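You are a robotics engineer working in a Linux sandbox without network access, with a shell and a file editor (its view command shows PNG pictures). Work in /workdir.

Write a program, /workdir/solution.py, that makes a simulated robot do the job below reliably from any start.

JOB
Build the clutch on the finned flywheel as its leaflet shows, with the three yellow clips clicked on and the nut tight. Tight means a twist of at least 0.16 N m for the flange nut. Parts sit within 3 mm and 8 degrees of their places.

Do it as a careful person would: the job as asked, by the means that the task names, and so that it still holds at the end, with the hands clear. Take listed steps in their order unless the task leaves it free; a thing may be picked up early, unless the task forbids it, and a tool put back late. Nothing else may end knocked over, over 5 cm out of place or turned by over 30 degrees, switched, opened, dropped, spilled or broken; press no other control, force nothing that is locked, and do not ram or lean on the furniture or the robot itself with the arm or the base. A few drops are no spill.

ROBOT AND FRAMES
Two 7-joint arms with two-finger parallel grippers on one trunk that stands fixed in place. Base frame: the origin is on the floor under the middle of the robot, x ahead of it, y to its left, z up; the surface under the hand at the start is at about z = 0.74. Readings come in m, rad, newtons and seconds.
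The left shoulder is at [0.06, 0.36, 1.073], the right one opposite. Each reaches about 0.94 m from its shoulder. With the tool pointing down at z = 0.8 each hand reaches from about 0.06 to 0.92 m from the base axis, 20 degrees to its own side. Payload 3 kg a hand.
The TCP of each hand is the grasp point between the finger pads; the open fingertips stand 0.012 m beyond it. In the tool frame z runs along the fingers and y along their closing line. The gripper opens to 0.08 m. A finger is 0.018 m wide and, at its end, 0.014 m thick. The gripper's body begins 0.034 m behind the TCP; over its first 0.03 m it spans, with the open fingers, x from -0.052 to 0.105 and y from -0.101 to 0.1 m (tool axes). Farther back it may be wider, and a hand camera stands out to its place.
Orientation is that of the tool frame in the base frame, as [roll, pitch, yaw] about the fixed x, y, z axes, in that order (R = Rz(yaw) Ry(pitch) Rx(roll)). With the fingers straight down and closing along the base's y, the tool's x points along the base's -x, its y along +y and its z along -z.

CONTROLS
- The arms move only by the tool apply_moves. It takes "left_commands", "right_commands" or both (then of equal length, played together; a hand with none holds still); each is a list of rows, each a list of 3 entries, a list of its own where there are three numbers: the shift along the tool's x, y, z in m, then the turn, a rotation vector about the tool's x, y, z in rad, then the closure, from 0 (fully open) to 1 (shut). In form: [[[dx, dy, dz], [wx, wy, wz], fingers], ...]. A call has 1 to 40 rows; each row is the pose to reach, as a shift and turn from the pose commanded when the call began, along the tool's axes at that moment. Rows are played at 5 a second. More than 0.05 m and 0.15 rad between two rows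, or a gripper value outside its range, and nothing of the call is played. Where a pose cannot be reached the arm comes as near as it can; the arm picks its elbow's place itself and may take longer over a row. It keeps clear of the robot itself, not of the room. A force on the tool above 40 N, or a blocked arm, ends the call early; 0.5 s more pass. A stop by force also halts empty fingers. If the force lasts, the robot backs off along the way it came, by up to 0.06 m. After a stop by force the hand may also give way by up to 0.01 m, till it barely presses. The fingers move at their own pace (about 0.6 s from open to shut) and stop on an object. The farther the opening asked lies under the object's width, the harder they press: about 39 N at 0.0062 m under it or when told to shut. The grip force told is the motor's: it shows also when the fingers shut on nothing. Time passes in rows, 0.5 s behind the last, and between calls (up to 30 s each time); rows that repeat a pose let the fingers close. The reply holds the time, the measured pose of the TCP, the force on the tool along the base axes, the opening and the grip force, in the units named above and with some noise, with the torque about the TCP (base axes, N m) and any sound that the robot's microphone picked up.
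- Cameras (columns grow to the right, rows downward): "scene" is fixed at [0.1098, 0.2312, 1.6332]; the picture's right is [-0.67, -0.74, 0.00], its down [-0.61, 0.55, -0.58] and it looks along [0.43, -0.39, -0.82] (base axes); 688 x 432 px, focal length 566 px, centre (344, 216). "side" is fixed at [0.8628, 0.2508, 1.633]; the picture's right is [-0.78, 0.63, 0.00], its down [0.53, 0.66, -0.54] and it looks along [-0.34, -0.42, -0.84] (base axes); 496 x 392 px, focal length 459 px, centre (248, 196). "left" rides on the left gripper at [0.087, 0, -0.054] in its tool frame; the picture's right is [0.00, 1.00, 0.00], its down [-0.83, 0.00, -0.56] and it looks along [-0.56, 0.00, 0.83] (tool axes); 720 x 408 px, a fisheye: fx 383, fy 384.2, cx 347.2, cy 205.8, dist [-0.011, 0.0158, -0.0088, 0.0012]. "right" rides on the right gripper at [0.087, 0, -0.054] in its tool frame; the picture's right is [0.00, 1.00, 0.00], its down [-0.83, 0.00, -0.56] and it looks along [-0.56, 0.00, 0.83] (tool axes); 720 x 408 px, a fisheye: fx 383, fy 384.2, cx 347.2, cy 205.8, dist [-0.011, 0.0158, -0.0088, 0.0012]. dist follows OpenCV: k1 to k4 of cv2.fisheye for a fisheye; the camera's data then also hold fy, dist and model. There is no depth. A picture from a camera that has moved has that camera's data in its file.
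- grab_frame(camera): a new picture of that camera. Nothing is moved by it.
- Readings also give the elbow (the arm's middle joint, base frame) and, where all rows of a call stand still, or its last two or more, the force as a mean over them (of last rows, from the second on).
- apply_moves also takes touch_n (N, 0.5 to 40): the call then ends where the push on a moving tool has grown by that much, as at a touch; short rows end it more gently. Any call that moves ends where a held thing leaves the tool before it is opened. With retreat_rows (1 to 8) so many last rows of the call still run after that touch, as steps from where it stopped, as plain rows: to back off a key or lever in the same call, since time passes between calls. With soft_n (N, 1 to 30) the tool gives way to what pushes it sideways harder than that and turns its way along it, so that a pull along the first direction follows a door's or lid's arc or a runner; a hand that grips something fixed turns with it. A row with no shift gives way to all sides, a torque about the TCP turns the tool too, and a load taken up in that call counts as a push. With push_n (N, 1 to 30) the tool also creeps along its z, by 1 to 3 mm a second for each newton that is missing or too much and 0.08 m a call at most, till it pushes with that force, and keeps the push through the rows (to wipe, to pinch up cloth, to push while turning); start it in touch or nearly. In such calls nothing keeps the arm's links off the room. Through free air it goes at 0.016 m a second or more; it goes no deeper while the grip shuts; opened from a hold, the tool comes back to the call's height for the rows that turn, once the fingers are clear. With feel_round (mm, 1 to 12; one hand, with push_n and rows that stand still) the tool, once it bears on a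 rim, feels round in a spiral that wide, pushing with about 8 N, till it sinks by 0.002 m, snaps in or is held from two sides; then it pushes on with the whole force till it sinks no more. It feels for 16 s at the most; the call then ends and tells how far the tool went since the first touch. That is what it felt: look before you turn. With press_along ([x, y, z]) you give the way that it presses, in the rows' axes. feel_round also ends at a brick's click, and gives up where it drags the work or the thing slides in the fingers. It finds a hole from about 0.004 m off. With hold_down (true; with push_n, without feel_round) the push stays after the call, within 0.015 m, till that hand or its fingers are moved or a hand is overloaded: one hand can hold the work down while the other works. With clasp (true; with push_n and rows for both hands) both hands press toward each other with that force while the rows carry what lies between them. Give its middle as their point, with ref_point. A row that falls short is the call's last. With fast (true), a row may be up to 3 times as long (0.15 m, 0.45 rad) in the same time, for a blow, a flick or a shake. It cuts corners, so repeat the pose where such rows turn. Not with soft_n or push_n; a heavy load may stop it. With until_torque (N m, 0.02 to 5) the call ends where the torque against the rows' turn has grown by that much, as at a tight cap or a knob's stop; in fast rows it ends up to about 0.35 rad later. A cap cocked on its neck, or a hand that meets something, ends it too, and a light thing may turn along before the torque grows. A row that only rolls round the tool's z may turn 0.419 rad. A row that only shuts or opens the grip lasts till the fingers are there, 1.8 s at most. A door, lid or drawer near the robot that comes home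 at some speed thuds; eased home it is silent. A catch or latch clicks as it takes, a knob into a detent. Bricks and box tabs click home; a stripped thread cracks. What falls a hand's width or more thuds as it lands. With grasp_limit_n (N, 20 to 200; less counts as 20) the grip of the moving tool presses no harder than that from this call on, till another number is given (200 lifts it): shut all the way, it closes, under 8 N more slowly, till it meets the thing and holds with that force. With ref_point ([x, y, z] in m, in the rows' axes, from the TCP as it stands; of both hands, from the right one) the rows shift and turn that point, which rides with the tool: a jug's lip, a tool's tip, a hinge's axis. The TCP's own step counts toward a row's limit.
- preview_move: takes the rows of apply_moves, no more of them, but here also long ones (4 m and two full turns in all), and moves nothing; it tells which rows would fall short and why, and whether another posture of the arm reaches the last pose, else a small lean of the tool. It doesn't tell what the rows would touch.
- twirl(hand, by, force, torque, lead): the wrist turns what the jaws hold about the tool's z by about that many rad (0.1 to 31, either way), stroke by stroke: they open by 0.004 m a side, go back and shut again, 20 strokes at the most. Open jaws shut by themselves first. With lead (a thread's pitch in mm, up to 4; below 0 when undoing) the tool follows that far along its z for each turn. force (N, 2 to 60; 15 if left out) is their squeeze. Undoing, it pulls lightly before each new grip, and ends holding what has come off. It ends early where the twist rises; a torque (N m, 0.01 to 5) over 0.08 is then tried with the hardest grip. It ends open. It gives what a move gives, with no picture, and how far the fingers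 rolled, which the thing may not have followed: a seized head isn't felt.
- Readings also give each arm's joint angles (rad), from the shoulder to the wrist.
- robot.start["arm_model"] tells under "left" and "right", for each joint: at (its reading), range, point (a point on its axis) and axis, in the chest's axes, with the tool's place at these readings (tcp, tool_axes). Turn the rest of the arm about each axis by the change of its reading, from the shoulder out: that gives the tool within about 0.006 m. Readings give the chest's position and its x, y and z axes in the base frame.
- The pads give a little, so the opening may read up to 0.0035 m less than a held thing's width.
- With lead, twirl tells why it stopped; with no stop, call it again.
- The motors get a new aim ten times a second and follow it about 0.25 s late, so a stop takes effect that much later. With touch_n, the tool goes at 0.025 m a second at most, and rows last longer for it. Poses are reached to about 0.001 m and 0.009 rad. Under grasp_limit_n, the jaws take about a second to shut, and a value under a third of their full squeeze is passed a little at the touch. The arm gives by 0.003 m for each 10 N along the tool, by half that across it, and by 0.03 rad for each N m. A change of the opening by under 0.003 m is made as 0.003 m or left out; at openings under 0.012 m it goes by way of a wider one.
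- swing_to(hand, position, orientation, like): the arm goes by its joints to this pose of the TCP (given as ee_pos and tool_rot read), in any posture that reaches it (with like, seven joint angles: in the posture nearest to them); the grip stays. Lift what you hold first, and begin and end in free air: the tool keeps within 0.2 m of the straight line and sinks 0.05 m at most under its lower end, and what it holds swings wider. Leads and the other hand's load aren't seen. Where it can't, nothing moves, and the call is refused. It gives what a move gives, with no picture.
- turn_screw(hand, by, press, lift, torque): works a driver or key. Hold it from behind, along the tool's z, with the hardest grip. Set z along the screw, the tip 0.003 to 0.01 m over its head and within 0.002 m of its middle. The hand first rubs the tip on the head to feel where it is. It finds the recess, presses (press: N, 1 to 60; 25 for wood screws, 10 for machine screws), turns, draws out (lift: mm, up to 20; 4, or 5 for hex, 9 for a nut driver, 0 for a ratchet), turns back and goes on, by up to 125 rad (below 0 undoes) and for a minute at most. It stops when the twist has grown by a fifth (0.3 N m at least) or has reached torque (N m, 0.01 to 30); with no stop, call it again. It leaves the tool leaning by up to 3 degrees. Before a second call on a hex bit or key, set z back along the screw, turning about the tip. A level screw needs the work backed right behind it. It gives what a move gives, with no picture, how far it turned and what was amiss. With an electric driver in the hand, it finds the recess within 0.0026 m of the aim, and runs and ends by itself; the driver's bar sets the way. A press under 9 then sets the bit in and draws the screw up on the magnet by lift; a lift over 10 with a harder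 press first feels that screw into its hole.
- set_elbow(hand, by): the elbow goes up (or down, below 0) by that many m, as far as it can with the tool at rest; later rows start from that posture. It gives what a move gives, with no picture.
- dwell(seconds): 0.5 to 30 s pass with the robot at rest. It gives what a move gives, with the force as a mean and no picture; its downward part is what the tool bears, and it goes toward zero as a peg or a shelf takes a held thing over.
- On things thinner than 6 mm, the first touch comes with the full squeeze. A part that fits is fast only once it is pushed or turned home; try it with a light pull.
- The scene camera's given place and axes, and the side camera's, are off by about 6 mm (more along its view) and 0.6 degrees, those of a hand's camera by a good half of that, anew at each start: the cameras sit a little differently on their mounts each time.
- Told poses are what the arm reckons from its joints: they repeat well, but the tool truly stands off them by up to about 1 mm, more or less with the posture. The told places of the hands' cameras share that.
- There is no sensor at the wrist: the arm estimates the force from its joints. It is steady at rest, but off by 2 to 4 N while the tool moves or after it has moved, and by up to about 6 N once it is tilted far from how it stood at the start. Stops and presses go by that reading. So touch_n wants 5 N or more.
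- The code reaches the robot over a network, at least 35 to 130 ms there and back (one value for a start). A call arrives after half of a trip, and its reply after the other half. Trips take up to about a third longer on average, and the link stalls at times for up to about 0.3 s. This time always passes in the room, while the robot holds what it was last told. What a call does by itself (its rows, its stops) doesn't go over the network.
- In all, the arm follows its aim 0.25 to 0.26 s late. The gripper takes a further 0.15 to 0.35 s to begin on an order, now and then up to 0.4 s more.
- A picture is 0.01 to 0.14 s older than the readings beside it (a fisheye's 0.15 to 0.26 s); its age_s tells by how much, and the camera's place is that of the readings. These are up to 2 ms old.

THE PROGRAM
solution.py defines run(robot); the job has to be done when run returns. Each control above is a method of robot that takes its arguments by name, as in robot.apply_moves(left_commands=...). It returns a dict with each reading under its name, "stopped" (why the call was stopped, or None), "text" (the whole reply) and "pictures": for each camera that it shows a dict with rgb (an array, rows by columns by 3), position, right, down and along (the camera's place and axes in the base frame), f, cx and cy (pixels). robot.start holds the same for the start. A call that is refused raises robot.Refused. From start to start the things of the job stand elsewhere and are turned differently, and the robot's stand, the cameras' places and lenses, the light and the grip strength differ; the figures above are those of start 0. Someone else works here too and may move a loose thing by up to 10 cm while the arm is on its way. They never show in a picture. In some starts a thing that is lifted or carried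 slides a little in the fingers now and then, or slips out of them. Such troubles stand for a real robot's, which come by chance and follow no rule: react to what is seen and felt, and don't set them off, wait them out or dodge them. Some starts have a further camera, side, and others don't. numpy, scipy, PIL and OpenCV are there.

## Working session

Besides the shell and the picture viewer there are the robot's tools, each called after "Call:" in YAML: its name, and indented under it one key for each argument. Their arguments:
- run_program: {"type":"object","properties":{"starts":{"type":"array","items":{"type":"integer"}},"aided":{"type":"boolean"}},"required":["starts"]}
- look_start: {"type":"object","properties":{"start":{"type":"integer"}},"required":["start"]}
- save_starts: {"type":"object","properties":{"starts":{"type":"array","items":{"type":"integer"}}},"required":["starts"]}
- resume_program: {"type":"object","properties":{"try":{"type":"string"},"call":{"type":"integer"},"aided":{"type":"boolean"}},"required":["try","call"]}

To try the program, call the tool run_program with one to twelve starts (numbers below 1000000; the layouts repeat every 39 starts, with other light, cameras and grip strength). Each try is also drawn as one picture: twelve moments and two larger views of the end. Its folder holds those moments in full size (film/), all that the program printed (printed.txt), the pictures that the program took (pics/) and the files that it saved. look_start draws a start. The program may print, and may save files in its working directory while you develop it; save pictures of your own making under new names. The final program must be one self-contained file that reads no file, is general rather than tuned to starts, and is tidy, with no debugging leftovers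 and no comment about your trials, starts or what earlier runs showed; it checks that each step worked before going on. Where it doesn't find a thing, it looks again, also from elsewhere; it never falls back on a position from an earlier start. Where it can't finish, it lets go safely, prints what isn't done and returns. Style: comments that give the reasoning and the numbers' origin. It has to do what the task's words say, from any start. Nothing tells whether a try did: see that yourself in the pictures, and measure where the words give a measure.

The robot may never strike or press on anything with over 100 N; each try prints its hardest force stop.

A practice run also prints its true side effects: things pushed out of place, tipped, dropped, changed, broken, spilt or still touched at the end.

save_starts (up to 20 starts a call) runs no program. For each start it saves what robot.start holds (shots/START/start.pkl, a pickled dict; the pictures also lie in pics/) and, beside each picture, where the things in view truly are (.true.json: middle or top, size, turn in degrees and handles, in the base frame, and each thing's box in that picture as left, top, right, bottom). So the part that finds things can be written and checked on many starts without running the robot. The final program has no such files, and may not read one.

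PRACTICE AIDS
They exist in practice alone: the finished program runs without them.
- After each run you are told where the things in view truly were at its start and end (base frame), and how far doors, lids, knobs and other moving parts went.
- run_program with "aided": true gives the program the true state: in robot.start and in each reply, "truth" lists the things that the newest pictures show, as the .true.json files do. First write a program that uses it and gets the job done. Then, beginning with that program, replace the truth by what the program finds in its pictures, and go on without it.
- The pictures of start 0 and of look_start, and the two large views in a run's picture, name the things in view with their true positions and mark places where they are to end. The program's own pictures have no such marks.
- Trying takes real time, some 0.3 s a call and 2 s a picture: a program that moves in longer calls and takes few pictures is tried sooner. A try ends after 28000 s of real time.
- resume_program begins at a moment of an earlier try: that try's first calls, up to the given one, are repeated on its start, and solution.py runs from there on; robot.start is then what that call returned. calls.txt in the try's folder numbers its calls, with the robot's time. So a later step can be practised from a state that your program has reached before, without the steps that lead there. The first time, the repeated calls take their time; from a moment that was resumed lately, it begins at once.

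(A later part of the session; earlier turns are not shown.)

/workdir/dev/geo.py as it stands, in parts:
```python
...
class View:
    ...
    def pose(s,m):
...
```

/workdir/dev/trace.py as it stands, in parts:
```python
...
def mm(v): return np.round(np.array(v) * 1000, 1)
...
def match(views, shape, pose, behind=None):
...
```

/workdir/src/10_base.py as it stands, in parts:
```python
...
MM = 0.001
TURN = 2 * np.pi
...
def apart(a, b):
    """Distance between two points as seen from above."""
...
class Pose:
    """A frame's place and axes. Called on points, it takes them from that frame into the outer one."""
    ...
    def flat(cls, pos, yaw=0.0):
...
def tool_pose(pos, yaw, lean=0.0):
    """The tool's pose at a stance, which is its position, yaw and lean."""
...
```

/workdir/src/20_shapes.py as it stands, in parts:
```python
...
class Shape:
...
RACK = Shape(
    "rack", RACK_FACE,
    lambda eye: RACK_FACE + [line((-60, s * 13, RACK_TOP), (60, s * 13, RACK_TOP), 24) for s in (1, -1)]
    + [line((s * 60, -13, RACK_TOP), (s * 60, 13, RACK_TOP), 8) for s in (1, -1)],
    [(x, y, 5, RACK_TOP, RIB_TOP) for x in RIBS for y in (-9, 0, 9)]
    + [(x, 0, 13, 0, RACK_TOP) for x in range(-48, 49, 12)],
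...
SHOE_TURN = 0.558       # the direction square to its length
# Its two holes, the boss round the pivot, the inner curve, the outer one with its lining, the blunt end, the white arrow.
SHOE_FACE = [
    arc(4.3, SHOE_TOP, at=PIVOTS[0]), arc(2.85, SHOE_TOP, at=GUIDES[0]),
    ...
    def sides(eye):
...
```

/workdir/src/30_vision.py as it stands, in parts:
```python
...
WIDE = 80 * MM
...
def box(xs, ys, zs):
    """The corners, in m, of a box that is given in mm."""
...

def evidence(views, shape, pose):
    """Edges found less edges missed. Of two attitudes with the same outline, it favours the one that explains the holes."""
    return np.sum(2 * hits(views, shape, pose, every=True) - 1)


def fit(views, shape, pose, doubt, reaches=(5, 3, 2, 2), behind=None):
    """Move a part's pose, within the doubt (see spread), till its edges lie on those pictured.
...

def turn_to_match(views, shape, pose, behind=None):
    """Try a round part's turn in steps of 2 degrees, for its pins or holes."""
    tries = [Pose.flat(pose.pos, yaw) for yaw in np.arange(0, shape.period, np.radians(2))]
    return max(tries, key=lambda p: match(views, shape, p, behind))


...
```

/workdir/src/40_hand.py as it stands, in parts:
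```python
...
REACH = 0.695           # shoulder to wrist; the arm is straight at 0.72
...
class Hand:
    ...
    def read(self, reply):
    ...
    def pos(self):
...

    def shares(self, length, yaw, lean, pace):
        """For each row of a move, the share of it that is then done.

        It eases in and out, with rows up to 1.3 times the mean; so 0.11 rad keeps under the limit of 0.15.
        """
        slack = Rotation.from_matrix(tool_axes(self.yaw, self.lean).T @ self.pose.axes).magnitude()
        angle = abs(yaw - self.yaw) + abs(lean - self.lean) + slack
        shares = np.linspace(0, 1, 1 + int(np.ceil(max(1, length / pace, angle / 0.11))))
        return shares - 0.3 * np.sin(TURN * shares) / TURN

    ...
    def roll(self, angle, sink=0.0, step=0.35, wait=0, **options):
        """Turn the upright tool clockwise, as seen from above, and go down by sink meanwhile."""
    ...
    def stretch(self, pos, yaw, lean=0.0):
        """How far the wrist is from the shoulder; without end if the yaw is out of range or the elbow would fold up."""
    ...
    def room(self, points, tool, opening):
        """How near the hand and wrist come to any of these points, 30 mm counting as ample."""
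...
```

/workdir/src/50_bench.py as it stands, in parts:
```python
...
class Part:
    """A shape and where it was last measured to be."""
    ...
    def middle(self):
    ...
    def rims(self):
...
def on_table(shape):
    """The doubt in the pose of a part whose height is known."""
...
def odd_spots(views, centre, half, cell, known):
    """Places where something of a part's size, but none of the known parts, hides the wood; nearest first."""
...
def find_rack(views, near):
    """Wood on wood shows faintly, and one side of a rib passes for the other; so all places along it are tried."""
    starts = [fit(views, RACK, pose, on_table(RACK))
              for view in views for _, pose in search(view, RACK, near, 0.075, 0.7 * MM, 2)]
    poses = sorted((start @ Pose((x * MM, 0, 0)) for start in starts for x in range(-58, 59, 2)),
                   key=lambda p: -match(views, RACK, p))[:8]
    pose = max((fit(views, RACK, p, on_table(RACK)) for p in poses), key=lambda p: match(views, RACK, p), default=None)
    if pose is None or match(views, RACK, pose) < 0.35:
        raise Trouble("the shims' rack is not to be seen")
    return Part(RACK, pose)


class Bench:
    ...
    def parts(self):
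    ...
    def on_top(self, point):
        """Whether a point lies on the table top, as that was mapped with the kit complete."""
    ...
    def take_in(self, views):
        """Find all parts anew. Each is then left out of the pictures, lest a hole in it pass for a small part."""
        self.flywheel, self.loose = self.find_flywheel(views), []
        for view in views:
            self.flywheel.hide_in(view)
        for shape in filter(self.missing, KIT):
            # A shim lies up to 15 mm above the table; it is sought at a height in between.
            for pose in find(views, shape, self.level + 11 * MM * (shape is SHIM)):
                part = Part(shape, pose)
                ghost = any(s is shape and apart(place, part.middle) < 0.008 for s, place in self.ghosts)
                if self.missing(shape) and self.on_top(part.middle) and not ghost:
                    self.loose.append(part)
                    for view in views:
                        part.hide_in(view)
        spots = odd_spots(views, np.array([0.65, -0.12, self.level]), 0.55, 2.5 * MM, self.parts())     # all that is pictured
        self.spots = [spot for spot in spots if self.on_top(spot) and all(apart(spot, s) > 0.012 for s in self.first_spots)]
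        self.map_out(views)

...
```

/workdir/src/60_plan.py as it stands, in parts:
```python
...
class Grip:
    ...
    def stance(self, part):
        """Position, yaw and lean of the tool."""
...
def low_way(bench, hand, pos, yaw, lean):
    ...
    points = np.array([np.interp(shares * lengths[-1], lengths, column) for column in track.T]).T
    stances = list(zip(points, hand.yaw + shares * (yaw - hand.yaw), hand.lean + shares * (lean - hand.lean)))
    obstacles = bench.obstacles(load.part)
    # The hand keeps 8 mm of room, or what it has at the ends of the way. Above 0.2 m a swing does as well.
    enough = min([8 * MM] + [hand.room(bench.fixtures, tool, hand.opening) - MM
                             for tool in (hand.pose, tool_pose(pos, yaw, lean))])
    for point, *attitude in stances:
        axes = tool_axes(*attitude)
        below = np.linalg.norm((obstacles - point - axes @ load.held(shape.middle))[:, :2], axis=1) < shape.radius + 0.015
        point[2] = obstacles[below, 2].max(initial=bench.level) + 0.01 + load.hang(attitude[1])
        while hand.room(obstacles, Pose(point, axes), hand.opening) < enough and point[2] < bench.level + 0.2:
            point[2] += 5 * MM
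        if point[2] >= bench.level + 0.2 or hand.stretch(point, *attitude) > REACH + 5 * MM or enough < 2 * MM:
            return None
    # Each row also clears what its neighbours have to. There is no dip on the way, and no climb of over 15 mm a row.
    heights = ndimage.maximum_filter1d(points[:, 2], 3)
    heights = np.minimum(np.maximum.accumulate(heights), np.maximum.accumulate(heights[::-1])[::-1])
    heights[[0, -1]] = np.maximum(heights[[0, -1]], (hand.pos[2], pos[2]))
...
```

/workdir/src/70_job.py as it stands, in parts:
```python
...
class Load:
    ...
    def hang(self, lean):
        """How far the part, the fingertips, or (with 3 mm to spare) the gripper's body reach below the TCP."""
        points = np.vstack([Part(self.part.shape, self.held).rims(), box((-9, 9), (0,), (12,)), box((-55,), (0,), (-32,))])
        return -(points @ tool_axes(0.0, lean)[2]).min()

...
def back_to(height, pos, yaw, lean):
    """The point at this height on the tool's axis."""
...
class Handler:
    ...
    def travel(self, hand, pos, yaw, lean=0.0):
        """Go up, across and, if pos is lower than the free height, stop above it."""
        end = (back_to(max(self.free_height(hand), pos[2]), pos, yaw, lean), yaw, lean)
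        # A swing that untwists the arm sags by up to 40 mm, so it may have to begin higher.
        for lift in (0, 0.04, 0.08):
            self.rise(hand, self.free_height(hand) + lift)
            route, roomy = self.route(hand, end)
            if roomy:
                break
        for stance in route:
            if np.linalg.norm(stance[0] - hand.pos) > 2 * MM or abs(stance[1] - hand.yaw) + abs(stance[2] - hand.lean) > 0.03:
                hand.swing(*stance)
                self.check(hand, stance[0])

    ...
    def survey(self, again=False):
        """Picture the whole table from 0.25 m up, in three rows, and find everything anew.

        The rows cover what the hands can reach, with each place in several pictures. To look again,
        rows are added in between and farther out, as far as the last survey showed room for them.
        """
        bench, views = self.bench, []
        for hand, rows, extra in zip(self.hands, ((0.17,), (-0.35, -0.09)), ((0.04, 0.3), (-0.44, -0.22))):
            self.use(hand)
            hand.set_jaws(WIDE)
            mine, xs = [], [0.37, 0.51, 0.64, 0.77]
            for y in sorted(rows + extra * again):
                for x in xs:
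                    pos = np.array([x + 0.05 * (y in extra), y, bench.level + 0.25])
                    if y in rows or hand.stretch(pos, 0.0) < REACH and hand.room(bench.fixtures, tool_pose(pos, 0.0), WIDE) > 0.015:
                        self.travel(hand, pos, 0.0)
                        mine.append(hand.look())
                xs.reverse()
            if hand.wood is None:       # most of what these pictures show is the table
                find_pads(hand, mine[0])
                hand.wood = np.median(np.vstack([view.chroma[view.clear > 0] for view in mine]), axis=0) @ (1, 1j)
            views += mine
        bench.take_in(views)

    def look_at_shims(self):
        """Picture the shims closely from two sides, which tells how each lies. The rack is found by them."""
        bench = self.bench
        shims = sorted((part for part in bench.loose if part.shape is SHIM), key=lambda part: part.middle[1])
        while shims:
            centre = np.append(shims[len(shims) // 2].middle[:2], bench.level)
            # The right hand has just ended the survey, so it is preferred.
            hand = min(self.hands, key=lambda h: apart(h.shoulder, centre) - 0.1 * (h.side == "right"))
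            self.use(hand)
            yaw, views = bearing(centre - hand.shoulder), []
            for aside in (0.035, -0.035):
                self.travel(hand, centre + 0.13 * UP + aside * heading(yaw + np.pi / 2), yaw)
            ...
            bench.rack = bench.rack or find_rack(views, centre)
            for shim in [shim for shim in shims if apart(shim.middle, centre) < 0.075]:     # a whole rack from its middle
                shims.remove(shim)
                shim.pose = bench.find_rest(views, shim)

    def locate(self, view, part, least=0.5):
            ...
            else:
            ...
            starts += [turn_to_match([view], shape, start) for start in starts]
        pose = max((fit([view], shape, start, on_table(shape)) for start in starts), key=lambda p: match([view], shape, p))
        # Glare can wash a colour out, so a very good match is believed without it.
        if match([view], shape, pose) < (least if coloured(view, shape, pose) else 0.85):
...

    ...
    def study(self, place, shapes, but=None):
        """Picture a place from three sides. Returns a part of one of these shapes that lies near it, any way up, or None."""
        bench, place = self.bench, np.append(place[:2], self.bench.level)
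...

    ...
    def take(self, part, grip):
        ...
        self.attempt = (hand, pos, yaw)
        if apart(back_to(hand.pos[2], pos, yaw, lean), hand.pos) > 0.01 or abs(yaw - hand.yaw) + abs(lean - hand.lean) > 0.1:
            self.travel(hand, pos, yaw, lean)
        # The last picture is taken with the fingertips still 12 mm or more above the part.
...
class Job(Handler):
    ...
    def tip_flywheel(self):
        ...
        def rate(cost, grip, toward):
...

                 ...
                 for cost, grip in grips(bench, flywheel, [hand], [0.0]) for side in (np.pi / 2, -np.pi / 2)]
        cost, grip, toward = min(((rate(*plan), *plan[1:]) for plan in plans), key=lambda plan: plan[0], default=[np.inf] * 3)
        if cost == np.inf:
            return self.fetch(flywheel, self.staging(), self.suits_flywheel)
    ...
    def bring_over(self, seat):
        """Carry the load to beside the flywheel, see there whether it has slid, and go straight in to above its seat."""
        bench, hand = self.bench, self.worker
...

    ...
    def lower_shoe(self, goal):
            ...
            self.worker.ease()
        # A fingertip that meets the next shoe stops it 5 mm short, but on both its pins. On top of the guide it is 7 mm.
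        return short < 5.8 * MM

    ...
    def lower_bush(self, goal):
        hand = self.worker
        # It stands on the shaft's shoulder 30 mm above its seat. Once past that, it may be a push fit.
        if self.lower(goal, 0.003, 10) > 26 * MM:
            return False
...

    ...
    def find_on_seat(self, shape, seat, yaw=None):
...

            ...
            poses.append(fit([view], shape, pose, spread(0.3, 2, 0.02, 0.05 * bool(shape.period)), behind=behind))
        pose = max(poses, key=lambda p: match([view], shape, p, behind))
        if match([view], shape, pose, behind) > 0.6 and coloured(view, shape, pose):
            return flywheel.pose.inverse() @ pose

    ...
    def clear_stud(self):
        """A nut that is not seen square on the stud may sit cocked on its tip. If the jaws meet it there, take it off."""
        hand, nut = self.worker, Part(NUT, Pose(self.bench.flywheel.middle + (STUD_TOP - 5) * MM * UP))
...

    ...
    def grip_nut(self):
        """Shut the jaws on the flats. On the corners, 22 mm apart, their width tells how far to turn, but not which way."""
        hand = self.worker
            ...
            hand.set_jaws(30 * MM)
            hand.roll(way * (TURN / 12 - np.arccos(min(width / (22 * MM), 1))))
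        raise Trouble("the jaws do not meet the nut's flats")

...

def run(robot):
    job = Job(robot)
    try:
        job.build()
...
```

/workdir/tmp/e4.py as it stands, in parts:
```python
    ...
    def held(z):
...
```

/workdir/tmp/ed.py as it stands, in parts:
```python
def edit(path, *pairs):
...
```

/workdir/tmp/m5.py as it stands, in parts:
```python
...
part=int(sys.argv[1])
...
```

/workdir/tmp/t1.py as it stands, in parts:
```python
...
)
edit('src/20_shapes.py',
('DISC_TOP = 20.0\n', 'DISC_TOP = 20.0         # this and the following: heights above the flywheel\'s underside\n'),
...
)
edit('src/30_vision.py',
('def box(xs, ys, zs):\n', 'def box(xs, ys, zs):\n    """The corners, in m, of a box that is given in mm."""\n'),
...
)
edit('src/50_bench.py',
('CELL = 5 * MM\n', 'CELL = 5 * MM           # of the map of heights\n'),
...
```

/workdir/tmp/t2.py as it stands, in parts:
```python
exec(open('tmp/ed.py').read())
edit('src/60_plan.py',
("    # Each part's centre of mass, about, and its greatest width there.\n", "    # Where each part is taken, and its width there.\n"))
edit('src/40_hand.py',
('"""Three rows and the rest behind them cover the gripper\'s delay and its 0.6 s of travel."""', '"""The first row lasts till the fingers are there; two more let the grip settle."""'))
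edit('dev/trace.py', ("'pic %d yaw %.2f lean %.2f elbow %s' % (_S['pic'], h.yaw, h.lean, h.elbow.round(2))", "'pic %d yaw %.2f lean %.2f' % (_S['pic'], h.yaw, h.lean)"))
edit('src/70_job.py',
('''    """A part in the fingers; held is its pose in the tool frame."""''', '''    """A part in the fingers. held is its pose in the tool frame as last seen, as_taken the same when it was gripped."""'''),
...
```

```bash
cd /workdir; cat > tmp/t3.py <<'E'
exec(open('tmp/ed.py').read())
edit('src/20_shapes.py',
("# Its two holes, the boss round the pivot, the inner curve, the outer one with its lining, the blunt end, the white arrow.\n",
 "# Its two holes, the pivot's boss, the inner curve, the outer one with its lining, the blunt end, the white arrow.\n"))
edit('src/30_vision.py',
('"""Edges found less edges missed. Of two attitudes with the same outline, it favours the one that explains the holes."""',
 '"""Edges found less edges missed. Of two attitudes with one outline, it favours that which explains the holes."""'),
('''def evidence(views''', '''def likeliest(views, shape, poses, behind=None):
    return max(poses, key=lambda pose: match(views, shape, pose, behind), default=None)


def evidence(views'''),
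('''def turn_to_match(views, shape, pose, behind=None):''', '''def turn_to_match(views, shape, pose):'''),
('''    tries = [Pose.flat(pose.pos, yaw) for yaw in np.arange(0, shape.period, np.radians(2))]
    return max(tries, key=lambda p: match(views, shape, p, behind))
''', '''    return likeliest(views, shape, [Pose.flat(pose.pos, yaw) for yaw in np.arange(0, shape.period, np.radians(2))])
'''))
edit('src/40_hand.py',
('''    def shares(self, length, yaw, lean, pace):''', '''    def turn_to(self, yaw, lean):
        """How far the tool has to turn for this attitude."""
        return abs(yaw - self.yaw) + abs(lean - self.lean)

    def shares(self, length, yaw, lean, pace):'''),
('''        angle = abs(yaw - self.yaw) + abs(lean - self.lean) + slack
''', '''        angle = self.turn_to(yaw, lean) + slack
'''))
edit('src/50_bench.py',
('''        spots = odd_spots(views, np.array([0.65, -0.12, self.level]), 0.55, 2.5 * MM, self.parts())     # all that is pictured
        self.spots = [spot for spot in spots if self.on_top(spot) and all(apart(spot, s) > 0.012 for s in self.first_spots)]
''', '''        # This square holds all that a survey pictures.
        spots = odd_spots(views, np.array([0.65, -0.12, self.level]), 0.55, 2.5 * MM, self.parts())
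        self.spots = [spot for spot in spots
                      if self.on_top(spot) and all(apart(spot, first) > 0.012 for first in self.first_spots)]
'''),
('''    pose = max((fit(views, RACK, p, on_table(RACK)) for p in poses), key=lambda p: match(views, RACK, p), default=None)
''', '''    pose = likeliest(views, RACK, [fit(views, RACK, p, on_table(RACK)) for p in poses])
'''))
edit('src/60_plan.py',
('''        below = np.linalg.norm((obstacles - point - axes @ load.held(shape.middle))[:, :2], axis=1) < shape.radius + 0.015
''', '''        centre = point + axes @ load.held(shape.middle)
        below = np.linalg.norm((obstacles - centre)[:, :2], axis=1) < shape.radius + 0.015
'''))
edit('src/70_job.py',
('''        points = np.vstack([Part(self.part.shape, self.held).rims(), box((-9, 9), (0,), (12,)), box((-55,), (0,), (-32,))])
''', '''        gripper = np.array([(-9, 0, 12), (9, 0, 12), (-55, 0, -32)]) * MM
        points = np.vstack([Part(self.part.shape, self.held).rims(), gripper])
'''),
('''            if np.linalg.norm(stance[0] - hand.pos) > 2 * MM or abs(stance[1] - hand.yaw) + abs(stance[2] - hand.lean) > 0.03:
''', '''            if np.linalg.norm(stance[0] - hand.pos) > 2 * MM or hand.turn_to(*stance[1:]) > 0.03:
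'''),
('''                    if y in rows or hand.stretch(pos, 0.0) < REACH and hand.room(bench.fixtures, tool_pose(pos, 0.0), WIDE) > 0.015:
''', '''                    if y in rows or (hand.stretch(pos, 0.0) < REACH
                                     and hand.room(bench.fixtures, tool_pose(pos, 0.0), WIDE) > 0.015):
'''),
('''            for shim in [shim for shim in shims if apart(shim.middle, centre) < 0.075]:     # a whole rack from its middle
''', '''            # These pictures take in a whole rack from its middle.
            for shim in [shim for shim in shims if apart(shim.middle, centre) < 0.075]:
'''),
('''        pose = max((fit([view], shape, start, on_table(shape)) for start in starts), key=lambda p: match([view], shape, p))
''', '''        pose = likeliest([view], shape, [fit([view], shape, start, on_table(shape)) for start in starts])
'''),
('"""Picture a place from three sides. Returns a part of one of these shapes that lies near it, any way up, or None."""',
 '"""Picture a place from three sides. Returns a part of one of these shapes that lies there, or None."""'),
('''        if apart(back_to(hand.pos[2], pos, yaw, lean), hand.pos) > 0.01 or abs(yaw - hand.yaw) + abs(lean - hand.lean) > 0.1:
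''', '''        if apart(back_to(hand.pos[2], pos, yaw, lean), hand.pos) > 0.01 or hand.turn_to(yaw, lean) > 0.1:
'''),
('''        cost, grip, toward = min(((rate(*plan), *plan[1:]) for plan in plans), key=lambda plan: plan[0], default=[np.inf] * 3)
''', '''        rated = [(rate(*plan), *plan[1:]) for plan in plans]
        cost, grip, toward = min(rated, key=lambda plan: plan[0], default=[np.inf] * 3)
'''),
('"""Carry the load to beside the flywheel, see there whether it has slid, and go straight in to above its seat."""',
 '"""Carry the load to beside the flywheel, see there whether it has slid, and go in to above its seat."""'),
("# A fingertip that meets the next shoe stops it 5 mm short, but on both its pins. On top of the guide it is 7 mm.",
 "# A fingertip that meets the next shoe stops it 5 mm short, but on both its pins; the guide pin's tip, 7 mm."),
('"""A nut that is not seen square on the stud may sit cocked on its tip. If the jaws meet it there, take it off."""',
 '"""A nut that is not seen square on the stud may sit cocked on its tip. If the jaws meet it, take it off."""'),
('''"""Shut the jaws on the flats. On the corners, 22 mm apart, their width tells how far to turn, but not which way."""''',
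 '''"""Shut the jaws on the flats. Off them, their width tells how far to turn, but not which way."""'''),
('''            hand.roll(way * (TURN / 12 - np.arccos(min(width / (22 * MM), 1))))
''', '''            hand.roll(way * (TURN / 12 - np.arccos(min(width / (22 * MM), 1))))     # the corners are 22 mm apart
'''),
('''        # It stands on the shaft's shoulder 30 mm above its seat. Once past that, it may be a push fit.
''', '''        # The shaft's shoulder would stop it 30 mm above its seat. Once past that, it may be a push fit.
'''),
('''        pose = max(poses, key=lambda p: match([view], shape, p, behind))
''', '''        pose = likeliest([view], shape, poses, behind)
'''),
('''def run(robot):
''', '''def run(robot):
    """Build the clutch, or say what is not done; either way end with the hands empty and clear."""
'''),
)
E
python3 tmp/t3.py; awk 'length > 120 {print FILENAME":"FNR":"$0}' src/*.py; dev/build.sh dev/trace.py tmp/pat.py; grep -n 'turn_to_match(' src/*.py | cut -c1-170; timeout 500 python3 tmp/m5.py 0 2>&1 | tail -5 | cut -c1-200
```

```text
src/30_vision.py:240:def turn_to_match(views, shape, pose):
src/50_bench.py:219:        return Part(whole, turn_to_match(nearest(place), whole, Pose(place)))
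src/70_job.py:185:            starts += [turn_to_match([view], shape, start) for start in starts]
src/70_job.py:680:                pose = turn_to_match([view], shape, pose) if yaw is None else Pose.flat(pose.pos, yaw)
/039_start90 12 [] 9.8s []
040_start100 12 [] 10.0s []
/040_start88 12 [] 9.8s []
/040_start95 12 [] 9.4s [[282, -94]]
043_start106 12 [] 9.5s [[281, -90]]
```

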